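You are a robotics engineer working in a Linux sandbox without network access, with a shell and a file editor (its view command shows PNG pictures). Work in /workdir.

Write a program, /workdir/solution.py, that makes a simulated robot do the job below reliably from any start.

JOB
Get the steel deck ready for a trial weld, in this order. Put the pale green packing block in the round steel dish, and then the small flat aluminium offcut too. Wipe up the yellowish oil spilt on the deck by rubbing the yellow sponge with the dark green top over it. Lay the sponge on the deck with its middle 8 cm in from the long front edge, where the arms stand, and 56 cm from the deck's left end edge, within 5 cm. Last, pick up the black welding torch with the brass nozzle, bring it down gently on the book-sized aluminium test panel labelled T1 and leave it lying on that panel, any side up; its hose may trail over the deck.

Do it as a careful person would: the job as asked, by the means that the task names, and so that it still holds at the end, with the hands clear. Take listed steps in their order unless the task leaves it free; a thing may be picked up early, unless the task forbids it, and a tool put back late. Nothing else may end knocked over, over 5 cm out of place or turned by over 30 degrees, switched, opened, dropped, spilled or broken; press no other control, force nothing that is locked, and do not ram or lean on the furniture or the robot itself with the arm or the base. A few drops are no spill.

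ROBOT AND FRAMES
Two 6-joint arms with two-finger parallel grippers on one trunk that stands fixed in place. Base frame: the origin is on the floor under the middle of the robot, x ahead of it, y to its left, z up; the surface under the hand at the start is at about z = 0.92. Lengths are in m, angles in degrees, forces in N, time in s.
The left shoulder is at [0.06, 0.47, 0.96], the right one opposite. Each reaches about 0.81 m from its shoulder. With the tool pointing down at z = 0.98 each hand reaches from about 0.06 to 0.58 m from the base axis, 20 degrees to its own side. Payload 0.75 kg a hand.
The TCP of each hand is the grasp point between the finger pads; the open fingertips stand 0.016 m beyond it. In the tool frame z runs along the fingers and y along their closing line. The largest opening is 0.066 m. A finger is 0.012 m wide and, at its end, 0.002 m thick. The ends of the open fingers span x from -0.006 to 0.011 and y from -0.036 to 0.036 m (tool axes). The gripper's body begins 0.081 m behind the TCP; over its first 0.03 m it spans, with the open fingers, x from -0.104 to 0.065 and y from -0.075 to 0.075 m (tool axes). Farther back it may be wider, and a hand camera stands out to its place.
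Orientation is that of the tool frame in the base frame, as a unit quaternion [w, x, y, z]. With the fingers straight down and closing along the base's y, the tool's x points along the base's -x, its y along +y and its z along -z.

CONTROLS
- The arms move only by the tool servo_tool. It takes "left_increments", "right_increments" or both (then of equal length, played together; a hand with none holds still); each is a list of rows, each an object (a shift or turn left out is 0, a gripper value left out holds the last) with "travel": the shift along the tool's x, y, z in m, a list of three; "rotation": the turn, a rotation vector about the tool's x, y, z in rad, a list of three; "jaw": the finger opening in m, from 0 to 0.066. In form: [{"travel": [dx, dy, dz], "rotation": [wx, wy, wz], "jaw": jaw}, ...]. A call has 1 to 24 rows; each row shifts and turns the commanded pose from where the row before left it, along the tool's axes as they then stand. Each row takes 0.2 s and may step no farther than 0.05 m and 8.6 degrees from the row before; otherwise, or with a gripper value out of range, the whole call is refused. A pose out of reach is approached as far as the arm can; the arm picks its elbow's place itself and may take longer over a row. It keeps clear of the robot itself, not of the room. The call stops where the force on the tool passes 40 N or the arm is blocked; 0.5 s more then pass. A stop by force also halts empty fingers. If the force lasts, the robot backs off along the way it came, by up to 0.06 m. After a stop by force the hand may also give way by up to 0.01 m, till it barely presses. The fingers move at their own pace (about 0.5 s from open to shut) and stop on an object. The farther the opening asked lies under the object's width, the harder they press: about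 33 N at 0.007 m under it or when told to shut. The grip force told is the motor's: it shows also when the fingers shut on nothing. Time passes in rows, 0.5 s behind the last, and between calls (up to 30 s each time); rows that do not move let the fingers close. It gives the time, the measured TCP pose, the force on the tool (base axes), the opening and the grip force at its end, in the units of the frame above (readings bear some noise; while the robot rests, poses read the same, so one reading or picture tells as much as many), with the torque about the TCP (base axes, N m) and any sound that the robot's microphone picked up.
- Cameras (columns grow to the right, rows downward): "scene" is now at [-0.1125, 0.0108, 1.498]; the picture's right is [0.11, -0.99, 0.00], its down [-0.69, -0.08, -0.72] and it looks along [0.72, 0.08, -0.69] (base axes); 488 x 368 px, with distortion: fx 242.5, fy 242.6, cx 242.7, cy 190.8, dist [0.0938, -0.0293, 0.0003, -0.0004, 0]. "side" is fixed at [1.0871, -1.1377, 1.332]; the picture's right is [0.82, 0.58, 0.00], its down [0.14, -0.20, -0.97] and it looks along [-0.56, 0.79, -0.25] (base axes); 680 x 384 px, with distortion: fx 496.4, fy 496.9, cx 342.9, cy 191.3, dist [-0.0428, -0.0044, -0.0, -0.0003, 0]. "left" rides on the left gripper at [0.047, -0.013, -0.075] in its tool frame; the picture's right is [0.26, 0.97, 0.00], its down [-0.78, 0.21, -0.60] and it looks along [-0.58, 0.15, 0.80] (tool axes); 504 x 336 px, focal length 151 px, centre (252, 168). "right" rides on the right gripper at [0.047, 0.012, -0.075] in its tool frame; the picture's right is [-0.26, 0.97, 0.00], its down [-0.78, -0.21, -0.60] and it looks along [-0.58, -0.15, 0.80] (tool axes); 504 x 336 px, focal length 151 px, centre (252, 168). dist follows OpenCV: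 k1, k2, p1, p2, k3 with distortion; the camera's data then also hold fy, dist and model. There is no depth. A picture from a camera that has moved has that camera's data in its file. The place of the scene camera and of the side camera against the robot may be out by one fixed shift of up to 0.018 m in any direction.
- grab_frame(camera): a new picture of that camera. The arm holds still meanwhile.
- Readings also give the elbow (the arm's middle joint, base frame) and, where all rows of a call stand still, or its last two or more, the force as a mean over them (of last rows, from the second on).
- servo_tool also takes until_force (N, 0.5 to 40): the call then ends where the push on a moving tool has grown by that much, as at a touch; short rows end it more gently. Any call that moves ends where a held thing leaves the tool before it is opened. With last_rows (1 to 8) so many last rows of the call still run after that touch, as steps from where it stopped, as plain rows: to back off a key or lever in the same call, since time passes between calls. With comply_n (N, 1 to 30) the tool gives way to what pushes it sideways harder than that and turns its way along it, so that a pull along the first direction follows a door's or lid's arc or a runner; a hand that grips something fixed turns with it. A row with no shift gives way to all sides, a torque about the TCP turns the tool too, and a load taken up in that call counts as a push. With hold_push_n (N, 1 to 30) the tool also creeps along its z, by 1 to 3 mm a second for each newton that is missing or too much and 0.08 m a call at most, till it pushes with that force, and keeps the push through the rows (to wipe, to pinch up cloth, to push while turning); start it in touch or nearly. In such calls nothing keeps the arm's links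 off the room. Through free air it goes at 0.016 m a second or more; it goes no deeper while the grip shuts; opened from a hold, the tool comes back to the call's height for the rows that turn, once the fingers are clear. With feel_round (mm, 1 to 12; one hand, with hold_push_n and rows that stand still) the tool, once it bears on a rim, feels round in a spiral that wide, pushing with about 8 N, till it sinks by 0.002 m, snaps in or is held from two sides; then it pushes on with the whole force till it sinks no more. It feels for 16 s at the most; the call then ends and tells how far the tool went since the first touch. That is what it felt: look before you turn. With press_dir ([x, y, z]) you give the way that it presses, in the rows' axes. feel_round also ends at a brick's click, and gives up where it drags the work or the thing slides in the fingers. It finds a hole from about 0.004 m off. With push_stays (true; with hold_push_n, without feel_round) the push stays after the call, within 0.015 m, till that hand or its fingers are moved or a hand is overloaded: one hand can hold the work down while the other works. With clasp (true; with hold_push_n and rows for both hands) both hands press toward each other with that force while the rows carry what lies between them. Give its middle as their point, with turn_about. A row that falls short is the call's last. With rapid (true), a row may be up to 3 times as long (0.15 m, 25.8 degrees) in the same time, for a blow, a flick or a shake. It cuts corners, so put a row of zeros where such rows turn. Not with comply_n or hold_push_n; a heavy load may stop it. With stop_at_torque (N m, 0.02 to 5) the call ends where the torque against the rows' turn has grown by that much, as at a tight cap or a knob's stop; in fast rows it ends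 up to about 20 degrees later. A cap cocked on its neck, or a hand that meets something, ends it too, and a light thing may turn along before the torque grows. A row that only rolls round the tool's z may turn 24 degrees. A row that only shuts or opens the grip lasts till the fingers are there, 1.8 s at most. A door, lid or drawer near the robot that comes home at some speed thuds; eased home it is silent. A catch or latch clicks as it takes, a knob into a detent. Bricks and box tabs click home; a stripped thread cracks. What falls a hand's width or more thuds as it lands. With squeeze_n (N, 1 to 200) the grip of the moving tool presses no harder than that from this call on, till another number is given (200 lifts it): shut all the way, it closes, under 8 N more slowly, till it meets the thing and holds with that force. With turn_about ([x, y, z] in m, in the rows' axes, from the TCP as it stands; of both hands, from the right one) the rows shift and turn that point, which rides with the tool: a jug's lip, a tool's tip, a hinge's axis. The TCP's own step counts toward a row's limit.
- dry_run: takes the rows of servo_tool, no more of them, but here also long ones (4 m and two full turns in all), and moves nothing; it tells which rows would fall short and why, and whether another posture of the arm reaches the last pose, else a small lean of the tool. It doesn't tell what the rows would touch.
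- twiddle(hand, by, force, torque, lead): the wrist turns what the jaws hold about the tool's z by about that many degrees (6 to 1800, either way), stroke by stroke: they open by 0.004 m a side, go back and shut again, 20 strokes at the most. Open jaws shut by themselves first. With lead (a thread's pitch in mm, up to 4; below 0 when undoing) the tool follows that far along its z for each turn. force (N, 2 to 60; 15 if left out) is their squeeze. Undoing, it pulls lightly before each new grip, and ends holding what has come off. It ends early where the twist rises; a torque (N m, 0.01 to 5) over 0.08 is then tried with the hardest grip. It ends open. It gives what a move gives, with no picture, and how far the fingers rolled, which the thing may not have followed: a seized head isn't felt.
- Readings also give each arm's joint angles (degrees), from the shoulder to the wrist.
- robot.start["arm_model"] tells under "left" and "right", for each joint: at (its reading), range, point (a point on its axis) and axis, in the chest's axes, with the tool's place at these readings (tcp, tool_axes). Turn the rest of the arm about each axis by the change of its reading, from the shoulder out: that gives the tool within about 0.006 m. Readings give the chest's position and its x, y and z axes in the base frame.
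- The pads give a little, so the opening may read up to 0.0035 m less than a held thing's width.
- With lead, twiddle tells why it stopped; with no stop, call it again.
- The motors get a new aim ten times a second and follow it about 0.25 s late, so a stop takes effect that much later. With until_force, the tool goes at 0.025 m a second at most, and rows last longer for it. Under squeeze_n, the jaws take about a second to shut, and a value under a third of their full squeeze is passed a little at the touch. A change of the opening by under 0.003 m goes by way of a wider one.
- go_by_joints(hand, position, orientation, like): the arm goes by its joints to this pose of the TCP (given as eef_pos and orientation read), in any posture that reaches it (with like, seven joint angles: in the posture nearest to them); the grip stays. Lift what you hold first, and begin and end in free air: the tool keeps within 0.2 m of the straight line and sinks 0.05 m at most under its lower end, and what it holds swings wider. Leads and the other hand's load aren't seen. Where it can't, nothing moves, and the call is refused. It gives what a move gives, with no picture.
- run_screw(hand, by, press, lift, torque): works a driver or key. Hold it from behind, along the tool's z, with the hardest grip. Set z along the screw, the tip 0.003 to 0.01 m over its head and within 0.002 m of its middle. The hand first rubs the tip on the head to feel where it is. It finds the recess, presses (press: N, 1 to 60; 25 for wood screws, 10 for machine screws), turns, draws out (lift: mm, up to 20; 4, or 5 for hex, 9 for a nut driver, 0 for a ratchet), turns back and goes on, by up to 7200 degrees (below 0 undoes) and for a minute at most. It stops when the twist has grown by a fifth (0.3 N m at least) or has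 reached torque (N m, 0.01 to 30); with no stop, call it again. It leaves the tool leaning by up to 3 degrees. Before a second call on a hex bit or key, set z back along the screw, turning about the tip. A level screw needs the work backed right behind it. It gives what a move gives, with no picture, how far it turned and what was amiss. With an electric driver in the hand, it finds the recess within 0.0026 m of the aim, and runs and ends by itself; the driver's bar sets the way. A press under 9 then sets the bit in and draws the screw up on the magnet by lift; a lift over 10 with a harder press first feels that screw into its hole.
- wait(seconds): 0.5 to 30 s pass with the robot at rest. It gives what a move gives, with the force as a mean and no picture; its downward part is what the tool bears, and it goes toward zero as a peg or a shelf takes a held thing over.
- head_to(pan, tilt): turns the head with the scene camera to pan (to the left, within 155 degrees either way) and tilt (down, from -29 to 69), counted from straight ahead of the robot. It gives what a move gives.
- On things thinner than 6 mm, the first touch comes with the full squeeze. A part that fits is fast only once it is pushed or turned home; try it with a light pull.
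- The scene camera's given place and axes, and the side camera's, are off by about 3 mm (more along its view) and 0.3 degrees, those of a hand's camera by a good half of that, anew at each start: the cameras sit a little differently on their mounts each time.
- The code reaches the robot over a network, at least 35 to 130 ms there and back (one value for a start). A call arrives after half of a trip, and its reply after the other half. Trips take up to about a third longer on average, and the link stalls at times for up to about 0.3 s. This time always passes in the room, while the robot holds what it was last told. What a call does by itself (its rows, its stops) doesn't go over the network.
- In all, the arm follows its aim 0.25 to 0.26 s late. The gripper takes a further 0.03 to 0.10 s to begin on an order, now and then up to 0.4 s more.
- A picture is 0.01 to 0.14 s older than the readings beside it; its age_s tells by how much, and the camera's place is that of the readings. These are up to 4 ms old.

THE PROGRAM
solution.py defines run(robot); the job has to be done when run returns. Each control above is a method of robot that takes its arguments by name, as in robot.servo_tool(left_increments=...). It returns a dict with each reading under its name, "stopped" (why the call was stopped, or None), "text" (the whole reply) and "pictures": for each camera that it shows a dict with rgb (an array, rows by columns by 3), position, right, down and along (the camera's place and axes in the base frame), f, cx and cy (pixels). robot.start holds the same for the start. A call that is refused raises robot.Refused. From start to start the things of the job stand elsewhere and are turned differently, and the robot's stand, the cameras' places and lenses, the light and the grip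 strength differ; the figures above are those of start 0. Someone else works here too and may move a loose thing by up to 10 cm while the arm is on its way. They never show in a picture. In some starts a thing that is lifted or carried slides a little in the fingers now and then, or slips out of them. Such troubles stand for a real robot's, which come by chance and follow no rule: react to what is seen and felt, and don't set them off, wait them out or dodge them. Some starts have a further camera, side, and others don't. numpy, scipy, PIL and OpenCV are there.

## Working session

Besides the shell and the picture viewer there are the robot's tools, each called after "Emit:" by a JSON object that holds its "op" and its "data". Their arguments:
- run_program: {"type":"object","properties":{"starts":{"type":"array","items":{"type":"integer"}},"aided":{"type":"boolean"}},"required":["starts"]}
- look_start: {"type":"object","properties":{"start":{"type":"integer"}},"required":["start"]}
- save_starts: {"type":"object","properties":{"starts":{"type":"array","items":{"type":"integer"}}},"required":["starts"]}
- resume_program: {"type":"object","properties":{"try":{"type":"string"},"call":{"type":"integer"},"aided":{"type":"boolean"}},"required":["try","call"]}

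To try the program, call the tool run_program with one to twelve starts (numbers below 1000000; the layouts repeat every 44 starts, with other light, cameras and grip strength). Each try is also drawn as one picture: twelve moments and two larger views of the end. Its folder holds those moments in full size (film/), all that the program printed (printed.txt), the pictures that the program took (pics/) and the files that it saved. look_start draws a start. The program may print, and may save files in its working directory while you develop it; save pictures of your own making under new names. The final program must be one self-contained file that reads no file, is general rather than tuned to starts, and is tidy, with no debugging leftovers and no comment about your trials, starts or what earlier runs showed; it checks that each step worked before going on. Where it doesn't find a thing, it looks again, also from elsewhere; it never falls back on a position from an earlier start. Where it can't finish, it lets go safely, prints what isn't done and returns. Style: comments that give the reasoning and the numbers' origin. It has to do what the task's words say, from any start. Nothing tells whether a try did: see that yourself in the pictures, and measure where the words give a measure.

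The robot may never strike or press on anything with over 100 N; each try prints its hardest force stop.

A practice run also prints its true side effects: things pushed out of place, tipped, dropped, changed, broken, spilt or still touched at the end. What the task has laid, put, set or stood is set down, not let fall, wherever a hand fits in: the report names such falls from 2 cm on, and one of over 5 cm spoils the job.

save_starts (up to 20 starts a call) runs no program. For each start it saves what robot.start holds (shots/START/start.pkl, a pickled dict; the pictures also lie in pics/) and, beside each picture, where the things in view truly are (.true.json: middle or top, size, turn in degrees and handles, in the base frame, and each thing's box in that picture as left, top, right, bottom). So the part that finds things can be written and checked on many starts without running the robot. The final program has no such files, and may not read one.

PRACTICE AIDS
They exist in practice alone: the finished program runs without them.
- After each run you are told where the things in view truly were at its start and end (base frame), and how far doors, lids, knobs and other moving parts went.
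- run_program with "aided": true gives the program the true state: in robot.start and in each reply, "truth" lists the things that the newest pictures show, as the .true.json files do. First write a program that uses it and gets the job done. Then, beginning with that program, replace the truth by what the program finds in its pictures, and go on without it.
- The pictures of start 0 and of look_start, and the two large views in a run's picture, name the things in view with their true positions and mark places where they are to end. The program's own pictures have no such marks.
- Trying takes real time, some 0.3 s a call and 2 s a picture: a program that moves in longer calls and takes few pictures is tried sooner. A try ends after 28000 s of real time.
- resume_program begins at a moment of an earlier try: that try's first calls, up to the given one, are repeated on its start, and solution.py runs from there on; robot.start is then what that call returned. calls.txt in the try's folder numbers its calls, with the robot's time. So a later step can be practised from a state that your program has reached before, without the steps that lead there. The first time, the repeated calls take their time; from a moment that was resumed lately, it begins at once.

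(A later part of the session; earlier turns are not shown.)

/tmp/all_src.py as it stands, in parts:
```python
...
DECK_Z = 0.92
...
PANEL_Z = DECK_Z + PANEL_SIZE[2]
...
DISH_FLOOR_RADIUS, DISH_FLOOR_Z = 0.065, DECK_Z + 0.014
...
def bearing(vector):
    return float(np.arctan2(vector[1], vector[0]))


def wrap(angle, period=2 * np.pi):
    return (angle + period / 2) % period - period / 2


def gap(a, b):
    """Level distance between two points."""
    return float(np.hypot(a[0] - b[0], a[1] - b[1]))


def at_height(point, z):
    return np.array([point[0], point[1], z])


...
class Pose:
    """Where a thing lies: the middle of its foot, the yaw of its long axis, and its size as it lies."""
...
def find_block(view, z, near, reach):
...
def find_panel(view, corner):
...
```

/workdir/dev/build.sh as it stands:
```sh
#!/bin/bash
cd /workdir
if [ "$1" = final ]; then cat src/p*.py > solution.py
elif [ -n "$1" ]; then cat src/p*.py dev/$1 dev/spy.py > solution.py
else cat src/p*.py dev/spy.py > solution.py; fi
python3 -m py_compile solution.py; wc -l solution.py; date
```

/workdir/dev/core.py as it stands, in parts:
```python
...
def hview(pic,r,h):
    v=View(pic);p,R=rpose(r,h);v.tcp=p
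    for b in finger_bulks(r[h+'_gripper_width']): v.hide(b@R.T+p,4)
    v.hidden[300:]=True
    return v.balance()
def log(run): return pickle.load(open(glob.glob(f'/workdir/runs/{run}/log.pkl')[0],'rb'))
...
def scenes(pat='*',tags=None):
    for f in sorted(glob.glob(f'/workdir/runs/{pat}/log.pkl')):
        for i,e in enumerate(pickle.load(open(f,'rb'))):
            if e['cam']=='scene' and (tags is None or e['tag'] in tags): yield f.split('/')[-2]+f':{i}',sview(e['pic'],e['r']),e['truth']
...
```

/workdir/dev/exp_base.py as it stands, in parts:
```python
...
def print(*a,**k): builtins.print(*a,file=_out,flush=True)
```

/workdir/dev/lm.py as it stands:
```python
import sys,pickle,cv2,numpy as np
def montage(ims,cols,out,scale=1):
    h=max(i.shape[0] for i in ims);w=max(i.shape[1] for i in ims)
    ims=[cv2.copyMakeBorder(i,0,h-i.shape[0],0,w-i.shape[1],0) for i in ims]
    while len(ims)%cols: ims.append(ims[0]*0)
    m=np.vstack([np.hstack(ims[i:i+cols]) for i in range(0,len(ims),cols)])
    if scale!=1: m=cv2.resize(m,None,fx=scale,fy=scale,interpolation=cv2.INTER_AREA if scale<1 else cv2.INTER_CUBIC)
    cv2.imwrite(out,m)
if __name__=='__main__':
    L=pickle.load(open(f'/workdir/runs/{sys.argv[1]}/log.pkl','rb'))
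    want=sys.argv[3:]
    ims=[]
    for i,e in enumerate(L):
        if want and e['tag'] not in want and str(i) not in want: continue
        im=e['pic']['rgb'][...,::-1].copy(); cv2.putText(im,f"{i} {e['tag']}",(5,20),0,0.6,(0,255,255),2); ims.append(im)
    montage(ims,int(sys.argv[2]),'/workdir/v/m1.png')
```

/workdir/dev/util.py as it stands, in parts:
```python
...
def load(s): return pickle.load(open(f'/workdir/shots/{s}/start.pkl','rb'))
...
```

```bash
cd /workdir/dev; (python3 t45.py s > /tmp/t45s.txt 2>&1 &) ; timeout 560 python3 t45.py d > /tmp/t45d.txt 2>&1; cat /tmp/t45d.txt | cut -c1-260; echo; cat /tmp/t45s.txt | cut -c1-260
```

```text
0 [blo r p5 c0.1] (0.27,-0.00) c0.2 [blo l p10 c0.2] (0.35,0.24) c0.2 [off r p5 c0.2] (0.26,-0.00) c0.1 [off l p5 c0.2] (0.32,0.21) c0.1  8s
1 [blo r p15 c0.4] (0.27,0.04) c0.7 [blo l p0 c0.0] (0.31,0.23) c0.0 [off r p15 c0.4] (0.26,0.04) c0.5 [off l p0 c0.0] (0.28,0.19) c0.0  6s
2 [blo r p35 c2.3] (0.37,0.08) c2.3 [off r p35 c2.2] (0.33,0.10) c3.0  6s
3 [blo r p40 c2.4] (0.40,0.10) c4.1 [off r p5 c0.0] (0.32,-0.03) c0.2 [off l p20 c0.7] (0.36,0.12) c1.1  11s
4 [blo r p30 c1.5] (0.32,0.08) c1.7 [off r p30 c1.6] (0.28,0.10) c2.4  7s
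5 [blo r p5 c0.2] (0.27,-0.00) c0.2 [blo l p10 c0.2] (0.28,0.17) c0.2 [off r p5 c0.3] (0.26,-0.00) c0.1 [off l p5 c0.2] (0.32,0.19) c0.1  8s
6 [blo r p5 c0.2] (0.27,-0.00) c0.2 [blo l p10 c0.2] (0.30,0.25) c0.2 [off r p5 c0.2] (0.26,-0.00) c0.1 [off l p5 c0.2] (0.27,0.21) c0.1  8s
7 [blo r p5 c0.3] (0.27,-0.00) c0.2 [blo l p10 c0.2] (0.33,0.24) c0.2 [off r p5 c0.4] (0.26,-0.00) c0.1 [off l p5 c0.2] (0.36,0.27) c0.1  9s
8 [blo r p20 c0.8] (0.27,0.06) c0.9 [blo l p0 c0.0] (0.29,0.29) c0.0 [off r p15 c0.4] (0.26,0.04) c0.5 [off l p0 c0.0] (0.32,0.32) c0.0  9s
9 [blo r p20 c0.6] (0.29,0.06) c0.9 [blo l p0 c0.2] (0.31,0.36) c0.0 [off r p10 c0.2] (0.26,0.01) c0.2 [off l p5 c0.1] (0.29,0.32) c0.1  7s
10 [blo r p5 c0.1] (0.27,-0.02) c0.1 [blo l p10 c0.5] (0.30,0.13) c0.2 [off r p5 c0.2] (0.26,-0.00) c0.1 [off l p5 c0.2] (0.33,0.15) c0.1  12s
11 [blo r p15 c0.7] (0.27,0.03) c0.4 [blo l p0 c0.1] (0.30,0.21) c0.0 [off r p10 c0.3] (0.26,0.01) c0.2 [off l p5 c0.1] (0.27,0.18) c0.1  8s
12 [blo r p15 c0.4] (0.32,0.01) c0.5 [blo l p10 c0.3] (0.39,0.18) c0.2 [off r p15 c0.4] (0.32,0.01) c0.5 [off l p10 c0.3] (0.42,0.22) c0.2  5s
13 [blo r p15 c0.5] (0.32,0.01) c0.5 [blo l p10 c0.3] (0.38,0.31) c0.2 [off r p15 c0.6] (0.32,0.01) c0.5 [off l p10 c0.3] (0.37,0.27) c0.2  6s
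14 [blo r p25 c1.0] (0.28,0.09) c1.9 [off r p30 c1.5] (0.32,0.08) c2.4  7s
15 [blo r p5 c0.1] (0.27,-0.00) c0.2 [blo l p10 c0.2] (0.33,0.22) c0.2 [off r p5 c0.2] (0.26,-0.00) c0.1 [off l p5 c0.2] (0.30,0.18) c0.1  7s
16 [blo r p25 c1.0] (0.33,0.06) c1.3 [blo l p5 c0.2] (0.44,0.28) c0.0 [off r p20 c0.9] (0.32,0.03) c0.6 [off l p5 c0.4] (0.42,0.23) c0.1  5s
17 [blo r p30 c1.7] (0.33,0.08) c2.1 [off r p30 c1.5] (0.29,0.11) c2.9  5s
18 [blo r p20 c0.9] (0.29,0.05) c0.9 [off r p25 c1.4] (0.34,0.04) c1.5  6s
19 [blo r p40 c2.7] (0.31,0.13) c3.4 [off r p5 c0.2] (0.26,-0.00) c0.1 [off l p5 c0.2] (0.27,0.16) c0.3  11s
20 [blo r p35 c1.9] (0.31,0.11) c2.5 [off r p35 c2.0] (0.27,0.13) c3.5  8s
21 [blo r p5 c0.1] (0.27,-0.00) c0.2 [blo l p10 c0.2] (0.33,0.22) c0.2 [off r p5 c0.1] (0.26,-0.00) c0.1 [off l p5 c0.2] (0.36,0.26) c0.1  7s
22 [blo r p5 c0.2] (0.27,-0.00) c0.2 [blo l p10 c0.2] (0.29,0.14) c0.2 [off r p5 c0.1] (0.26,-0.00) c0.1 [off l p5 c0.2] (0.33,0.17) c0.1  11s
23 [blo r p5 c0.4] (0.27,-0.00) c0.2 [blo l p10 c0.2] (0.28,0.16) c0.2 [off r p5 c0.3] (0.26,-0.00) c0.1 [off l p5 c0.2] (0.32,0.18) c0.1  11s
24 [blo r p35 c2.2] (0.31,0.11) c2.5 [off r p35 c2.1] (0.27,0.13) c3.5  9s
25 [blo r p35 c2.0] (0.32,0.10) c2.3 [off r p35 c2.1] (0.28,0.12) c3.2  8s
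26 [blo r p5 c0.1] (0.27,-0.00) c0.2 [blo l p10 c0.2] (0.31,0.27) c0.2 [off r p5 c0.1] (0.26,-0.00) c0.1 [off l p5 c0.2] (0.28,0.23) c0.1  8s
27 [blo r p25 c1.2] (0.31,0.06) c1.2 [off r p25 c1.4] (0.27,0.08) c1.7  7s
28 [blo r p5 c0.2] (0.27,-0.00) c0.2 [blo l p10 c0.2] (0.34,0.25) c0.2 [off r p5 c0.2] (0.26,-0.00) c0.1 [off l p5 c0.2] (0.31,0.21) c0.1  7s
29 [blo r p5 c0.4] (0.27,-0.00) c0.2 [blo l p10 c0.2] (0.35,0.17) c0.2 [off r p5 c0.5] (0.26,-0.00) c0.1 [off l p5 c0.2] (0.32,0.14) c0.1  9s
30 [blo r p25 c1.4] (0.33,0.06) c1.6 [off r p30 c1.7] (0.37,0.05) c2.4  8s
31 [blo r p5 c0.1] (0.27,-0.00) c0.2 [blo l p10 c0.2] (0.33,0.22) c0.2 [off r p5 c0.1] (0.26,-0.00) c0.1 [off l p5 c0.2] (0.30,0.19) c0.1  10s
32 [blo r p25 c1.0] (0.30,0.07) c1.5 [off r p25 c1.1] (0.26,0.09) c2.2  6s
33 [blo r p15 c0.4] (0.27,0.03) c0.4 [blo l p0 c0.1] (0.34,0.23) c0.0 [off r p10 c0.2] (0.26,0.01) c0.2 [off l p5 c0.1] (0.31,0.19) c0.1  8s
34 [blo r p5 c0.1] (0.27,-0.00) c0.2 [blo l p10 c0.2] (0.31,0.24) c0.2 [off r p5 c0.1] (0.26,-0.00) c0.1 [off l p5 c0.2] (0.34,0.27) c0.1  9s
35 [blo r p15 c0.5] (0.27,0.03) c0.4 [blo l p0 c0.1] (0.32,0.21) c0.0 [off r p10 c0.3] (0.26,0.03) c0.4 [off l p0 c0.0] (0.29,0.18) c0.0  8s
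36 [blo r p30 c1.7] (0.35,0.06) c1.6 [off r p30 c1.7] (0.31,0.08) c2.2  11s
37 [blo r p15 c0.4] (0.32,0.01) c0.5 [blo l p10 c0.3] (0.38,0.23) c0.2 [off r p15 c0.4] (0.32,0.01) c0.5 [off l p10 c0.3] (0.41,0.27) c0.2  6s
38 [blo r p5 c0.1] (0.27,-0.00) c0.2 [blo l p10 c0.2] (0.30,0.25) c0.2 [off r p5 c0.2] (0.26,-0.00) c0.1 [off l p5 c0.2] (0.33,0.29) c0.1  10s
39 [blo r p10 c0.5] (0.32,-0.00) c0.4 [blo l p15 c0.5] (0.35,0.16) c0.3 [off r p15 c0.8] (0.32,0.01) c0.4 [off l p10 c0.6] (0.32,0.13) c0.2  9s
40 [blo r p35 c2.1] (0.32,0.10) c2.2 [off r p35 c2.0] (0.28,0.12) c3.1  8s
41 [blo r p5 c0.1] (0.27,-0.00) c0.2 [blo l p10 c0.2] (0.31,0.25) c0.2 [off r p5 c0.1] (0.26,-0.00) c0.1 [off l p5 c0.2] (0.28,0.22) c0.1  8s
42 [blo r p5 c0.3] (0.27,-0.00) c0.2 [blo l p10 c0.2] (0.35,0.25) c0.2 [off r p5 c0.4] (0.26,-0.00) c0.1 [off l p5 c0.2] (0.38,0.28) c0.1  10s
43 [blo r p35 c2.0] (0.31,0.11) c2.7 [off r p35 c1.9] (0.28,0.13) c3.9  10s

0 [spo l p35 c4.7] WIPE1.8 (0.29,0.04) c1.8 off 0 3s
1 [spo l p35 c2.0] WIPE2.0 (0.29,0.04) c1.8 off 0 3s
2 [spo l p50 o-28 c8.8] WIPE8.7 (0.34,-0.11) c5.5 off 0 1s
3 [spo r p55 o-28 c9.5] WIPE6.7 (0.34,-0.11) c6.4 off 0 1s
4 [spo l p45 o-10 c3.8] WIPE7.8 (0.29,-0.11) c3.7 off 0 1s
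5 [spo l p35 c1.9] WIPE2.1 (0.29,-0.01) c1.8 off 0 2s
6 [spo l p35 c2.1] WIPE1.8 (0.29,0.04) c1.8 off 0 2s
7 [spo l p35 c1.9] WIPE1.8 (0.29,0.04) c1.8 off 0 2s
8 [spo l p35 c2.0] WIPE1.8 (0.29,0.14) c1.8 off 0 3s
9 [spo l p35 c1.9] WIPE1.8 (0.29,0.14) c1.8 off 0 2s
10 [spo r p50 c6.9] WIPE3.9 (0.29,-0.06) c4.0 off 0 2s
11 [spo l p35 c2.0] WIPE1.8 (0.29,0.04) c1.8 off 0 3s
12 [spo l p35 c2.5] WIPE3.9 (0.34,-0.01) c1.8 off 0 2s
13 [spo l p35 c1.8] WIPE1.8 (0.34,0.09) c1.8 off 0 2s
14 [spo l p40 c2.5] WIPE3.8 (0.29,-0.06) c2.4 off 0 4s
15 [spo l p35 c2.1] WIPE1.8 (0.29,0.04) c1.8 off 0 3s
16 SWING [spo l p35 c4.1] WIPE2.1 (0.34,0.09) c1.8 off 0 2s
17 [spo l p50 c4.1] WIPE10.3 (0.29,-0.11) c3.8 off 0 2s
18 [spo r p50 c7.1] WIPE3.9 (0.29,-0.11) c4.0 off 0 2s
19 [spo l p35 c1.9] WIPE2.1 (0.29,-0.01) c1.8 off 0 2s
20 [spo l p40 c3.7] WIPE3.8 (0.29,-0.06) c2.4 off 0 3s
21 [spo l p35 c2.6] WIPE1.8 (0.29,0.04) c1.8 off 0 2s
22 [spo l p40 c4.0] WIPE3.8 (0.29,-0.06) c2.4 off 0 4s
23 [spo l p45 r-5 c9.0] WIPE3.6 (0.29,-0.06) c3.0 off 0 2s
24 [spo l p40 c2.7] WIPE3.8 (0.29,-0.06) c2.4 off 0 4s
25 [spo l p40 c2.5] WIPE5.5 (0.29,-0.06) c2.4 off 0 3s
26 [spo l p35 c2.0] WIPE1.8 (0.29,0.04) c1.8 off 0 3s
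27 [spo l p50 c6.1] WIPE7.0 (0.29,-0.11) c3.8 off 0 1s
28 [spo l p35 c1.9] WIPE1.8 (0.29,0.04) c1.8 off 0 3s
29 [spo l p40 c2.6] WIPE3.8 (0.29,-0.06) c2.4 off 0 3s
30 [spo l p50 c6.3] WIPE8.3 (0.29,-0.11) c3.8 off 0 2s
31 [spo l p40 c5.1] WIPE2.4 (0.29,-0.01) c2.4 off 0 3s
32 [spo l p40 c2.6] WIPE4.8 (0.29,-0.06) c2.4 off 0 3s
33 [spo l p35 c1.8] WIPE1.8 (0.29,0.04) c1.8 off 0 2s
34 [spo l p35 c1.9] WIPE1.8 (0.29,0.04) c1.8 off 0 2s
35 [spo l p35 c2.2] WIPE2.3 (0.29,0.04) c1.8 off 0 3s
36 [spo l p50 c3.9] WIPE7.0 (0.29,-0.11) c3.8 off 0 2s
37 [spo l p35 c1.8] WIPE1.8 (0.34,0.09) c1.8 off 0 1s
38 [spo l p35 c3.5] WIPE1.8 (0.29,0.04) c1.8 off 0 3s
39 [spo l p45 c3.1] WIPE6.5 (0.34,-0.06) c3.0 off 0 2s
40 [spo l p40 c2.5] WIPE5.3 (0.29,-0.06) c2.4 off 0 3s
41 [spo l p35 c1.9] WIPE1.8 (0.29,0.04) c1.8 off 0 2s
42 SWING [spo l p35 c5.0] WIPE1.8 (0.29,0.04) c1.8 off 0 3s
43 [spo l p40 c2.6] WIPE8.9 (0.29,-0.06) c2.4 off 0 3s
```

```bash
cd /workdir/dev; ls ../runs | tail -40 | tr '\n' ' '; cat > t46.py <<'E'
from core import *
import time
def tyaw(t):
    c=np.array(t['corners']);d=[c[1]-c[0],c[2]-c[1]];d=max(d,key=np.linalg.norm);return bearing(d)
out=[]
for name,v,T in scenes(sys.argv[1]):
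    if isinstance(T,list): T={t['name']:t for t in T}
    k=[n for n in T if 'panel' in n][0];P=T[k];D=np.array(T['steel deck'].get('top',T['steel deck'].get('centre')))
    c=np.array(P.get('centre',P.get('top')))
    corner=Pose(at_height(D+(-.36,.75,0),DECK_Z),0)
    s,p=find_panel(v,corner);d=gap(p.point,c)
    out.append(s)
    if s<.46 or d>.025: print(name,'%.2f'%s,'%.0f'%(d*1000),p.point)
print(len(out),np.percentile(out,[0,5,25,50,75]))
E
python3 - <<'E'
import sys; sys.path.insert(0,'/workdir/dev')
import pickle
L=pickle.load(open('/workdir/runs/017_start105/log.pkl','rb'))
print(L[0]['truth'].keys()); print(L[0]['truth'].get('steel deck'))
for k,v in L[0]['truth'].items(): print(k,v)
E
```

```text
011_start19 011_start4 011_start42 012_start19 013_start19 013_start4 014_start44 014_start46 014_start47 014_start48 014_start52 014_start54 014_start60 014_start61 014_start67 014_start71 014_start74 014_start87 015_start46 015_start52 015_start54 015_start60 015_start67 015_start87 016_start4 016_start48 016_start71 016_start9 017_start104 017_start105 017_start111 017_start115 017_start118 017_start130 017_start131 017_start88 017_start90 017_start91 017_start96 017_start98 dict_keys(['packing block', 'steel parts dish', 'aluminium offcut', 'sponge', 'steel deck', 'welding torch', 'aluminium test panel', 'pliers', 'gas nozzle', 'torch trigger', 'scouring pad'])
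{'name': 'steel deck', 'top': [0.57, -0.3, 0.92], 'size': [1.4, 0.64], 'yaw': -90.0}
packing block {'name': 'packing block', 'centre': [0.403, -0.366, 0.95], 'size': [0.072, 0.04, 0.016], 'yaw': 87.0, 'tilt': 0, 'foot_top_z': [0.942, 0.958]}
steel parts dish {'name': 'steel parts dish', 'centre': [0.313, 0.092, 0.941], 'size': [0.15, 0.146, 0.042], 'yaw': 170.0, 'tilt': 0, 'foot_top_z': [0.92, 0.962]}
aluminium offcut {'name': 'aluminium offcut', 'centre': [0.408, -0.256, 0.945], 'size': [0.06, 0.024, 0.006], 'yaw': 87.0, 'tilt': 0, 'foot_top_z': [0.942, 0.948]}
sponge {'name': 'sponge', 'centre': [0.526, 0.141, 0.936], 'corners': [[0.56, 0.183, 0.923], [0.501, 0.189, 0.923], [0.492, 0.099, 0.937], [0.551, 0.093, 0.923]], 'top_z': 0.952}
steel deck {'name': 'steel deck', 'top': [0.57, -0.3, 0.92], 'size': [1.4, 0.64], 'yaw': -90.0}
welding torch {'name': 'welding torch', 'centre': [0.641, -0.442, 0.938], 'size': [0.203, 0.038, 0.276], 'yaw': -90.0, 'tilt': 92, 'foot_top_z': [0.909, 0.966], 'handles': [[0.708, -0.465, 0.941]]}
aluminium test panel {'name': 'aluminium test panel', 'centre': [0.386, -0.305, 0.931], 'size': [0.26, 0.15, 0.022], 'yaw': 87.0, 'tilt': 0, 'foot_top_z': [0.92, 0.942]}
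pliers {'name': 'pliers', 'centre': [0.342, 0.299, 0.928], 'size': [0.173, 0.04, 0.016], 'yaw': -90.0, 'tilt': 1, 'foot_top_z': [0.918, 0.937], 'handles': [[0.35, 0.339, 0.927]]}
gas nozzle {'name': 'gas nozzle', 'centre': [0.541, -0.351, 0.93], 'size': [0.022, 0.022, 0.056], 'yaw': -90.0, 'tilt': 92, 'foot_top_z': [0.917, 0.942]}
torch trigger {'name': 'torch trigger', 'centre': [0.663, -0.452, 0.939], 'moves': 'slides', 'axis': [0.74, 0.67, -0.01], 'now': -0.0, 'shut_open': [0.0, 0.005]}
scouring pad {'name': 'scouring pad', 'centre': [0.66, 0.19, 0.925], 'size': [0.15, 0.1, 0.009], 'yaw': -78.0, 'tilt': 0, 'foot_top_z': [0.92, 0.929]}
```

```bash
cd /workdir/dev; sed -i "s/k=\[n for n in T if 'panel' in n\]\[0\]/k='aluminium test panel'/" t46.py; timeout 570 python3 t46.py '017_*' 2>&1 | tail -40
```

```text
017_start98:25 0.40 2 [ 0.348 -0.407  0.92 ]
017_start98:26 0.40 2 [ 0.348 -0.407  0.92 ]
017_start98:27 0.40 2 [ 0.348 -0.407  0.92 ]
017_start98:28 0.40 2 [ 0.348 -0.407  0.92 ]
178 [0.396 0.578 0.678 0.72  0.746]
```

```bash
cd /workdir/dev; cat > t47.py <<'E'
from core import *
out=[]
for f in sorted(glob.glob(f'/workdir/runs/{sys.argv[1]}/log.pkl')):
    L=pickle.load(open(f,'rb'));run=f.split('/')[-2]
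    for i,e in enumerate(L):
        if e['cam']=='scene' or 'block' not in e['tag']: continue
        t=[x for x in e['seen'] or [] if x['name']=='packing block']
        if not t: continue
        t=t[0];c=np.array(t['centre']);z=t['foot_top_z'][0]
        zz=min((DECK_Z,PANEL_Z,DISH_FLOOR_Z),key=lambda a:abs(a-z))
        if abs(zz-z)>.004: continue
        v=hview(e['pic'],e['r'],e['cam'])
        s,p,err=find_block(v,zz,c,0.15)
        if p is None: print(run,i,'NONE',c);continue
        d=(p.point-c)[:2]*1000;dy=np.degrees(wrap(p.yaw-np.radians(t['yaw']),np.pi))
        out.append(s)
        if s<.8 or abs(dy)>8: print(run,i,'%.2f'%s,zz,d.round(0),'dyaw %.1f'%dy)
print(len(out),np.percentile(out,[0,5,25,50,75]))
E
timeout 500 python3 t47.py '017_*'
```

```text
017_start104 22 0.71 0.934 [ 4. -5.] dyaw 3.3
017_start91 10 0.80 0.934 [ 2. -7.] dyaw 3.0
017_start98 10 0.73 0.934 [  7. -10.] dyaw -0.0
73 [0.714 0.818 0.912 0.938 0.956]
```

```bash
cd /workdir; dev/build.sh; rm -rf src_bak3; cp -r src src_bak3
```

```text
1711 solution.py
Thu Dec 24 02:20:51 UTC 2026
```

Emit:
{"op": "run_program", "data": {"starts": [118,130,98,104,105,91,56,62,69,75,80,83], "aided": true}}

```text
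start 118: the program ran to its end; ended at 688 s after 458 calls; force stops 0; side effects: none; picture: runs/018_start118/film.png
truly, at the start (base frame, m): packing block middle [0.414, -0.48, 0.95], turned 93.0 degrees; steel parts dish middle [0.343, 0.053, 0.941], turned 97.0 degrees; aluminium offcut middle [0.408, -0.37, 0.945], turned 93.0 degrees; sponge middle [0.505, 0.099, 0.936]; steel deck top [0.57, -0.3, 0.92], turned -90.0 degrees; welding torch middle [0.641, -0.442, 0.938], turned -90.0 degrees; aluminium test panel middle [0.391, -0.421, 0.931], turned 93.0 degrees; pliers middle [0.342, 0.299, 0.928], turned -90.0 degrees; gas nozzle middle [0.54, -0.352, 0.93], turned -90.0 degrees
truly, at the end (base frame, m): packing block middle [0.349, 0.045, 0.942], turned -124.0 degrees; steel parts dish middle [0.336, 0.065, 0.941], turned 96.0 degrees; aluminium offcut middle [0.318, 0.088, 0.937], turned 53.0 degrees; sponge middle [0.309, -0.105, 0.936]; steel deck top [0.57, -0.3, 0.92], turned -90.0 degrees; welding torch middle [0.387, -0.473, 0.953], turned -103.0 degrees; aluminium test panel middle [0.399, -0.42, 0.931], turned 90.0 degrees; gas nozzle middle [0.311, -0.361, 0.95], turned -104.0 degrees; torch trigger middle [0.405, -0.488, 0.955], slid to -0.0 (shut 0.0, open 0.005); pliers middle [0.342, 0.299, 0.928], turned -90.0 degrees
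truly, parts that move: torch trigger slides from 0 (shut) to 5 (open) mm: -0 at the start, -0 to -0 on the way, -0 at the end; spray bottle trigger turns from 0 (shut) to 20 (open) degrees: -0 at the start, -0 to -0 on the way, -0 at the end
Trying again: can't see the offcut
Trying again: can't see the offcut
Trying again: the offcut is out of reach
Trying again: the offcut is out of reach
Trying again: the sponge isn't where it was
Trying again: the sponge isn't where it was
All done.

start 130: the program ran to its end; ended at 506 s after 398 calls; force stops 0; side effects: none; picture: runs/018_start130/film.png
truly, at the start (base frame, m): packing block middle [0.295, -0.214, 0.95], turned -72.0 degrees; steel parts dish middle [0.357, 0.258, 0.941], turned -90.0 degrees; aluminium offcut middle [0.329, -0.319, 0.945], turned -72.0 degrees; sponge middle [0.609, 0.179, 0.936]; steel deck top [0.57, -0.15, 0.92], turned -90.0 degrees; welding torch middle [0.641, -0.292, 0.938], turned -90.0 degrees; aluminium test panel middle [0.333, -0.265, 0.931], turned -72.0 degrees; gas nozzle middle [0.54, -0.202, 0.93], turned -90.0 degrees; pliers middle [0.342, 0.449, 0.928], turned -90.0 degrees; torch trigger middle [0.662, -0.303, 0.939], slid to -0.0 (shut 0.0, open 0.005)
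truly, at the end (base frame, m): packing block middle [0.348, 0.243, 0.942], turned -46.0 degrees; steel parts dish middle [0.357, 0.258, 0.941], turned -90.0 degrees; aluminium offcut middle [0.377, 0.274, 0.937], turned -44.0 degrees; sponge middle [0.295, 0.041, 0.936]; steel deck top [0.57, -0.15, 0.92], turned -90.0 degrees; welding torch middle [0.363, -0.326, 0.952], turned -79.0 degrees; aluminium test panel middle [0.346, -0.257, 0.931], turned -70.0 degrees; pliers middle [0.342, 0.449, 0.928], turned -90.0 degrees; torch trigger middle [0.386, -0.333, 0.954], slid to -0.0 (shut 0.0, open 0.005); gas nozzle middle [0.249, -0.252, 0.95], turned -82.0 degrees
truly, parts that move: torch trigger slides from 0 (shut) to 5 (open) mm: -0 at the start, -0 to -0 on the way, -0 at the end; spray bottle trigger turns from 0 (shut) to 20 (open) degrees: -0 at the start, -0 to -0 on the way, -0 at the end
Trying again: the left hand lost its grip
All done.

start 98: the program ran to its end; ended at 394 s after 297 calls; force stops 0; side effects: none; picture: runs/018_start98/film.png
truly, at the start (base frame, m): packing block middle [0.369, -0.35, 0.95], turned -120.0 degrees; steel parts dish middle [0.309, 0.139, 0.941], turned 78.0 degrees; aluminium offcut middle [0.314, -0.445, 0.945], turned -120.0 degrees; sponge middle [0.517, 0.07, 0.936]; steel deck top [0.57, -0.25, 0.92], turned -90.0 degrees; welding torch middle [0.641, -0.392, 0.938], turned -90.0 degrees; aluminium test panel middle [0.356, -0.412, 0.931], turned -120.0 degrees; pliers middle [0.342, 0.349, 0.928], turned -90.0 degrees; gas nozzle middle [0.54, -0.302, 0.93], turned -90.0 degrees; torch trigger middle [0.662, -0.403, 0.939], slid to -0.0 (shut 0.0, open 0.005); scouring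 pad middle [0.66, 0.24, 0.925], turned -78.0 degrees
truly, at the end (base frame, m): packing block middle [0.321, 0.13, 0.942], turned -116.0 degrees; steel parts dish middle [0.309, 0.138, 0.941], turned 78.0 degrees; aluminium offcut middle [0.28, 0.146, 0.937], turned -115.0 degrees; sponge middle [0.286, -0.047, 0.936]; steel deck top [0.57, -0.25, 0.92], turned -90.0 degrees; welding torch middle [0.334, -0.443, 0.955], turned -143.0 degrees; aluminium test panel middle [0.356, -0.411, 0.931], turned -121.0 degrees; torch trigger middle [0.338, -0.466, 0.956], slid to -0.0 (shut 0.0, open 0.005); pliers middle [0.342, 0.349, 0.928], turned -90.0 degrees; gas nozzle middle [0.348, -0.308, 0.953], turned -144.0 degrees; torch hose middle [0.421, -0.746, 0.939]
truly, parts that move: torch trigger slides from 0 (shut) to 5 (open) mm: -0 at the start, -0 to -0 on the way, -0 at the end; spray bottle trigger turns from 0 (shut) to 20 (open) degrees: -0 at the start, -0 to -0 on the way, -0 at the end
Trying again: the block has moved
All done.

start 104: the program ran to its end; ended at 206 s after 153 calls; force stops 0; side effects: shim block was dropped, not set down; sponge was laid on the spill, not wiped over it; packing block was let fall 7 cm into its place; picture: runs/018_start104/film.png
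truly, at the start (base frame, m): packing block middle [0.428, -0.189, 0.95], turned 77.0 degrees; steel parts dish middle [0.431, 0.262, 0.941], turned -106.0 degrees; aluminium offcut middle [0.453, -0.082, 0.945], turned 77.0 degrees; sponge middle [0.636, 0.214, 0.936]; steel deck top [0.62, -0.1, 0.92], turned -90.0 degrees; welding torch middle [0.691, -0.242, 0.938], turned -90.0 degrees; aluminium test panel middle [0.422, -0.126, 0.931], turned 77.0 degrees; brass earth block middle [0.556, -0.84, 0.958], turned -90.0 degrees; rubber pad middle [0.55, -0.84, 0.923], turned -88.0 degrees; pliers middle [0.392, 0.499, 0.928], turned -90.0 degrees
truly, at the end (base frame, m): packing block middle [0.359, 0.179, 0.928], turned 171.0 degrees; steel parts dish middle [0.431, 0.262, 0.941], turned -106.0 degrees; aluminium offcut middle [0.452, -0.082, 0.945], turned 77.0 degrees; sponge middle [0.636, 0.214, 0.936]; steel deck top [0.62, -0.1, 0.92], turned -90.0 degrees; welding torch middle [0.691, -0.242, 0.938], turned -90.0 degrees; aluminium test panel middle [0.421, -0.126, 0.931], turned 77.0 degrees; pliers middle [0.392, 0.499, 0.928], turned -90.0 degrees
truly, parts that move: torch trigger slides from 0 (shut) to 5 (open) mm: -0 at the start, -0 to -0 on the way, -0 at the end
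Trying again: the right hand lost its grip
Trying again: the fingers have a poor hold of the block
Trying again: the fingers have a poor hold of the block
Trying again: the fingers have a poor hold of the block
Trying again: the left hand lost its grip
Trying again: the block is out of reach
Trying again: the block is out of reach
Trying again: the block is out of reach
Trying again: the block is out of reach
Trying again: the block is out of reach
Not done: put the block in the dish
Not done: put the offcut in the dish
Not done: wipe up the oil and lay the sponge down
Not done: lay the torch on the panel

start 105: the program ran to its end; ended at 343 s after 275 calls; force stops 0; side effects: none; picture: runs/018_start105/film.png
truly, at the start (base frame, m): packing block middle [0.403, -0.366, 0.95], turned 87.0 degrees; steel parts dish middle [0.313, 0.092, 0.941], turned 170.0 degrees; aluminium offcut middle [0.408, -0.256, 0.945], turned 87.0 degrees; sponge middle [0.526, 0.141, 0.936]; steel deck top [0.57, -0.3, 0.92], turned -90.0 degrees; welding torch middle [0.641, -0.442, 0.938], turned -90.0 degrees; aluminium test panel middle [0.386, -0.305, 0.931], turned 87.0 degrees; pliers middle [0.342, 0.299, 0.928], turned -90.0 degrees; gas nozzle middle [0.541, -0.351, 0.93], turned -90.0 degrees; torch trigger middle [0.663, -0.452, 0.939], slid to -0.0 (shut 0.0, open 0.005); scouring pad middle [0.66, 0.19, 0.925], turned -78.0 degrees
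truly, at the end (base frame, m): packing block middle [0.331, 0.079, 0.942], turned 58.0 degrees; steel parts dish middle [0.313, 0.091, 0.941], turned 170.0 degrees; aluminium offcut middle [0.296, 0.11, 0.937], turned 58.0 degrees; sponge middle [0.295, -0.118, 0.936]; steel deck top [0.57, -0.3, 0.92], turned -90.0 degrees; welding torch middle [0.376, -0.364, 0.954], turned -112.0 degrees; aluminium test panel middle [0.385, -0.307, 0.931], turned 87.0 degrees; torch trigger middle [0.392, -0.382, 0.956], slid to -0.0 (shut 0.0, open 0.005); pliers middle [0.342, 0.299, 0.928], turned -90.0 degrees; gas nozzle middle [0.319, -0.242, 0.953], turned -112.0 degrees; torch hose middle [0.542, -0.723, 0.939]
truly, parts that move: torch trigger slides from 0 (shut) to 5 (open) mm: -0 at the start, -0 to -0 on the way, -0 at the end; spray bottle trigger turns from 0 (shut) to 20 (open) degrees: -0 at the start, -0 to -0 on the way, -0 at the end
All done.

start 91: the program ran to its end; ended at 446 s after 344 calls; force stops 0; side effects: none; picture: runs/018_start91/film.png
truly, at the start (base frame, m): packing block middle [0.325, -0.389, 0.95], turned 20.0 degrees; steel parts dish middle [0.385, 0.108, 0.941], turned -166.0 degrees; aluminium offcut middle [0.429, -0.352, 0.945], turned 20.0 degrees; sponge middle [0.636, -0.002, 0.936]; steel deck top [0.62, -0.3, 0.92], turned -90.0 degrees; welding torch middle [0.691, -0.442, 0.938], turned -90.0 degrees; aluminium test panel middle [0.375, -0.35, 0.931], turned 20.0 degrees; pliers middle [0.392, 0.299, 0.928], turned -90.0 degrees; gas nozzle middle [0.591, -0.351, 0.93], turned -90.0 degrees
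truly, at the end (base frame, m): packing block middle [0.394, 0.093, 0.942], turned 62.0 degrees; steel parts dish middle [0.384, 0.107, 0.941], turned -165.0 degrees; aluminium offcut middle [0.36, 0.125, 0.937], turned 57.0 degrees; sponge middle [0.337, -0.098, 0.936]; steel deck top [0.62, -0.3, 0.92], turned -90.0 degrees; welding torch middle [0.369, -0.406, 0.952], turned -51.0 degrees; aluminium test panel middle [0.376, -0.351, 0.931], turned 20.0 degrees; gas nozzle middle [0.234, -0.396, 0.949], turned -53.0 degrees; torch trigger middle [0.393, -0.401, 0.954], slid to -0.0 (shut 0.0, open 0.005); pliers middle [0.392, 0.299, 0.928], turned -90.0 degrees
truly, parts that move: torch trigger slides from 0 (shut) to 5 (open) mm: -0 at the start, -0 to -0 on the way, -0 at the end; spray bottle trigger turns from 0 (shut) to 20 (open) degrees: -0 at the start, -0 to -0 on the way, -0 at the end
All done.

start 56: the program ran to its end; ended at 507 s after 418 calls; force stops 0; side effects: none; picture: runs/018_start56/film.png
truly, at the start (base frame, m): packing block middle [0.44, -0.193, 0.95], turned -164.0 degrees; steel parts dish middle [0.401, 0.196, 0.941], turned 92.0 degrees; aluminium offcut middle [0.334, -0.222, 0.945], turned -164.0 degrees; sponge middle [0.548, 0.209, 0.936]; steel deck top [0.62, -0.2, 0.92], turned -90.0 degrees; welding torch middle [0.691, -0.342, 0.938], turned -90.0 degrees; aluminium test panel middle [0.388, -0.228, 0.931], turned -164.0 degrees; gas nozzle middle [0.591, -0.251, 0.93], turned -90.0 degrees; pliers middle [0.392, 0.399, 0.928], turned -90.0 degrees
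truly, at the end (base frame, m): packing block middle [0.394, 0.178, 0.942], turned -46.0 degrees; steel parts dish middle [0.4, 0.193, 0.941], turned 82.0 degrees; aluminium offcut middle [0.431, 0.207, 0.937], turned -45.0 degrees; sponge middle [0.352, 0.002, 0.936]; steel deck top [0.62, -0.2, 0.92], turned -90.0 degrees; welding torch middle [0.43, -0.262, 0.955], turned -54.0 degrees; aluminium test panel middle [0.391, -0.235, 0.931], turned -163.0 degrees; pliers middle [0.392, 0.399, 0.928], turned -90.0 degrees; gas nozzle middle [0.295, -0.245, 0.954], turned -56.0 degrees; torch trigger middle [0.453, -0.258, 0.956], slid to -0.0 (shut 0.0, open 0.005)
truly, parts that move: torch trigger slides from 0 (shut) to 5 (open) mm: -0 at the start, -0 to -0 on the way, -0 at the end; spray bottle trigger turns from 0 (shut) to 20 (open) degrees: -0 at the start, -0 to -0 on the way, -0 at the end
All done.

start 62: the program ran to its end; ended at 409 s after 326 calls; force stops 0; side effects: none; picture: runs/018_start62/film.png
truly, at the start (base frame, m): packing block middle [0.345, -0.313, 0.95], turned -85.0 degrees; steel parts dish middle [0.308, 0.044, 0.941], turned -73.0 degrees; aluminium offcut middle [0.356, -0.423, 0.945], turned -85.0 degrees; sponge middle [0.48, 0.05, 0.936]; steel deck top [0.57, -0.3, 0.92], turned -90.0 degrees; welding torch middle [0.641, -0.442, 0.938], turned -90.0 degrees; aluminium test panel middle [0.371, -0.371, 0.931], turned -85.0 degrees; pliers middle [0.342, 0.299, 0.928], turned -90.0 degrees; gas nozzle middle [0.54, -0.352, 0.93], turned -90.0 degrees; torch trigger middle [0.662, -0.453, 0.939], slid to -0.0 (shut 0.0, open 0.005); scouring pad middle [0.66, 0.19, 0.925], turned -78.0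 degrees
truly, at the end (base frame, m): packing block middle [0.282, 0.055, 0.942], turned -109.0 degrees; steel parts dish middle [0.297, 0.052, 0.941], turned -82.0 degrees; aluminium offcut middle [0.333, 0.047, 0.937], turned -110.0 degrees; sponge middle [0.291, -0.099, 0.936]; steel deck top [0.57, -0.3, 0.92], turned -90.0 degrees; welding torch middle [0.349, -0.435, 0.951], turned -93.0 degrees; aluminium test panel middle [0.362, -0.371, 0.931], turned -86.0 degrees; torch trigger middle [0.37, -0.447, 0.954], slid to -0.0 (shut 0.0, open 0.005); gas nozzle middle [0.256, -0.336, 0.947], turned -94.0 degrees; pliers middle [0.342, 0.299, 0.928], turned -90.0 degrees
truly, parts that move: torch trigger slides from 0 (shut) to 5 (open) mm: -0 at the start, -0 to -0 on the way, -0 at the end; spray bottle trigger turns from 0 (shut) to 20 (open) degrees: -0 at the start, -0 to -0 on the way, -0 at the end
All done.

start 69: the program ran to its end; ended at 336 s after 281 calls; force stops 0; side effects: none; picture: runs/018_start69/film.png
truly, at the start (base frame, m): packing block middle [0.327, -0.209, 0.95], turned -91.0 degrees; steel parts dish middle [0.307, 0.106, 0.941], turned -150.0 degrees; aluminium offcut middle [0.326, -0.319, 0.945], turned -91.0 degrees; sponge middle [0.521, 0.113, 0.936]; steel deck top [0.57, -0.25, 0.92], turned -90.0 degrees; welding torch middle [0.641, -0.392, 0.938], turned -90.0 degrees; aluminium test panel middle [0.347, -0.269, 0.931], turned -91.0 degrees; gas nozzle middle [0.541, -0.301, 0.93], turned -90.0 degrees; pliers middle [0.342, 0.349, 0.928], turned -90.0 degrees
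truly, at the end (base frame, m): packing block middle [0.314, 0.098, 0.942], turned -125.0 degrees; steel parts dish middle [0.306, 0.106, 0.941], turned -151.0 degrees; aluminium offcut middle [0.279, 0.126, 0.937], turned -123.0 degrees; sponge middle [0.294, -0.069, 0.936]; steel deck top [0.57, -0.25, 0.92], turned -90.0 degrees; welding torch middle [0.331, -0.327, 0.955], turned -116.0 degrees; aluminium test panel middle [0.337, -0.276, 0.931], turned -93.0 degrees; torch trigger middle [0.346, -0.347, 0.956], slid to -0.0 (shut 0.0, open 0.005); pliers middle [0.342, 0.349, 0.928], turned -90.0 degrees; gas nozzle middle [0.284, -0.201, 0.954], turned -117.0 degrees; torch hose middle [0.484, -0.689, 0.94]
truly, parts that move: torch trigger slides from 0 (shut) to 5 (open) mm: -0 at the start, -0 to -0 on the way, -0 at the end; spray bottle trigger turns from 0 (shut) to 20 (open) degrees: -0 at the start, -0 to -0 on the way, -0 at the end
All done.

start 75: the program ran to its end; ended at 536 s after 444 calls; force stops 0; side effects: none; picture: runs/018_start75/film.png
truly, at the start (base frame, m): packing block middle [0.376, -0.214, 0.95], turned -170.0 degrees; steel parts dish middle [0.318, 0.208, 0.941], turned -6.0 degrees; aluminium offcut middle [0.268, -0.235, 0.945], turned -170.0 degrees; sponge middle [0.555, 0.096, 0.936]; steel deck top [0.57, -0.2, 0.92], turned -90.0 degrees; welding torch middle [0.641, -0.342, 0.938], turned -90.0 degrees; aluminium test panel middle [0.321, -0.245, 0.931], turned -170.0 degrees; gas nozzle middle [0.541, -0.251, 0.93], turned -90.0 degrees; pliers middle [0.342, 0.399, 0.928], turned -90.0 degrees; torch trigger middle [0.663, -0.352, 0.939], slid to -0.0 (shut 0.0, open 0.005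)
truly, at the end (base frame, m): packing block middle [0.337, 0.217, 0.942], turned -45.0 degrees; steel parts dish middle [0.318, 0.208, 0.941], turned -6.0 degrees; aluminium offcut middle [0.304, 0.186, 0.937], turned -44.0 degrees; sponge middle [0.295, -0.009, 0.936]; steel deck top [0.57, -0.2, 0.92], turned -90.0 degrees; welding torch middle [0.347, -0.267, 0.955], turned -72.0 degrees; aluminium test panel middle [0.321, -0.236, 0.931], turned -171.0 degrees; pliers middle [0.342, 0.399, 0.928], turned -90.0 degrees; torch trigger middle [0.371, -0.271, 0.957], slid to -0.0 (shut 0.0, open 0.005); gas nozzle middle [0.224, -0.21, 0.954], turned -73.0 degrees
truly, parts that move: torch trigger slides from 0 (shut) to 5 (open) mm: -0 at the start, -0 to -0 on the way, -0 at the end; spray bottle trigger turns from 0 (shut) to 20 (open) degrees: -0 at the start, -0 to -0 on the way, -0 at the end
Trying again: the left hand lost its grip
Trying again: the right hand lost its grip
Trying again: the right hand lost its grip
All done.

start 80: the program ran to its end; ended at 422 s after 319 calls; force stops 0; side effects: none; picture: runs/018_start80/film.png
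truly, at the start (base frame, m): packing block middle [0.296, -0.421, 0.95], turned -89.0 degrees; steel parts dish middle [0.335, 0.069, 0.941], turned 5.0 degrees; aluminium offcut middle [0.298, -0.531, 0.945], turned -89.0 degrees; sponge middle [0.473, 0.133, 0.936]; steel deck top [0.57, -0.3, 0.92], turned -90.0 degrees; welding torch middle [0.641, -0.442, 0.938], turned -90.0 degrees; aluminium test panel middle [0.317, -0.481, 0.931], turned -89.0 degrees; pliers middle [0.342, 0.299, 0.928], turned -90.0 degrees; gas nozzle middle [0.541, -0.351, 0.93], turned -90.0 degrees; torch trigger middle [0.663, -0.452, 0.939], slid to -0.0 (shut 0.0, open 0.005); scouring pad middle [0.66, 0.19, 0.925], turned -78.0 degrees
truly, at the end (base frame, m): packing block middle [0.333, 0.082, 0.942], turned -121.0 degrees; steel parts dish middle [0.335, 0.069, 0.941], turned 3.0 degrees; aluminium offcut middle [0.366, 0.052, 0.937], turned 60.0 degrees; sponge middle [0.299, -0.122, 0.936]; steel deck top [0.57, -0.3, 0.92], turned -90.0 degrees; welding torch middle [0.306, -0.559, 0.952], turned -100.0 degrees; aluminium test panel middle [0.317, -0.483, 0.931], turned -89.0 degrees; gas nozzle middle [0.225, -0.451, 0.95], turned -101.0 degrees; torch trigger middle [0.325, -0.574, 0.954], slid to -0.0 (shut 0.0, open 0.005); pliers middle [0.342, 0.299, 0.928], turned -90.0 degrees
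truly, parts that move: torch trigger slides from 0 (shut) to 5 (open) mm: -0 at the start, -0 to -0 on the way, -0 at the end; spray bottle trigger turns from 0 (shut) to 20 (open) degrees: -0 at the start, -0 to -0 on the way, -0 at the end
All done.

start 83: the program ran to its end; ended at 414 s after 330 calls; force stops 0; side effects: none; picture: runs/018_start83/film.png
truly, at the start (base frame, m): packing block middle [0.401, -0.324, 0.95], turned -86.0 degrees; steel parts dish middle [0.341, 0.15, 0.941], turned 70.0 degrees; aluminium offcut middle [0.408, -0.434, 0.945], turned -86.0 degrees; sponge middle [0.533, 0.07, 0.936]; steel deck top [0.62, -0.25, 0.92], turned -90.0 degrees; welding torch middle [0.691, -0.392, 0.938], turned -90.0 degrees; aluminium test panel middle [0.425, -0.383, 0.931], turned -86.0 degrees; gas nozzle middle [0.59, -0.302, 0.93], turned -90.0 degrees; pliers middle [0.392, 0.349, 0.928], turned -90.0 degrees; torch trigger middle [0.712, -0.403, 0.939], slid to -0.0 (shut 0.0, open 0.005)
truly, at the end (base frame, m): packing block middle [0.357, 0.161, 0.942], turned -38.0 degrees; steel parts dish middle [0.341, 0.15, 0.941], turned 70.0 degrees; aluminium offcut middle [0.325, 0.121, 0.937], turned -37.0 degrees; sponge middle [0.346, -0.066, 0.936]; steel deck top [0.62, -0.25, 0.92], turned -90.0 degrees; welding torch middle [0.415, -0.458, 0.951], turned -89.0 degrees; aluminium test panel middle [0.426, -0.383, 0.931], turned -86.0 degrees; gas nozzle middle [0.315, -0.366, 0.945], turned -91.0 degrees; torch trigger middle [0.436, -0.469, 0.954], slid to -0.0 (shut 0.0, open 0.005); pliers middle [0.392, 0.349, 0.928], turned -90.0 degrees
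truly, parts that move: torch trigger slides from 0 (shut) to 5 (open) mm: -0 at the start, -0 to -0 on the way, -0 at the end; spray bottle trigger turns from 0 (shut) to 20 (open) degrees: -0 at the start, -0 to -0 on the way, -0 at the end
All done.
```

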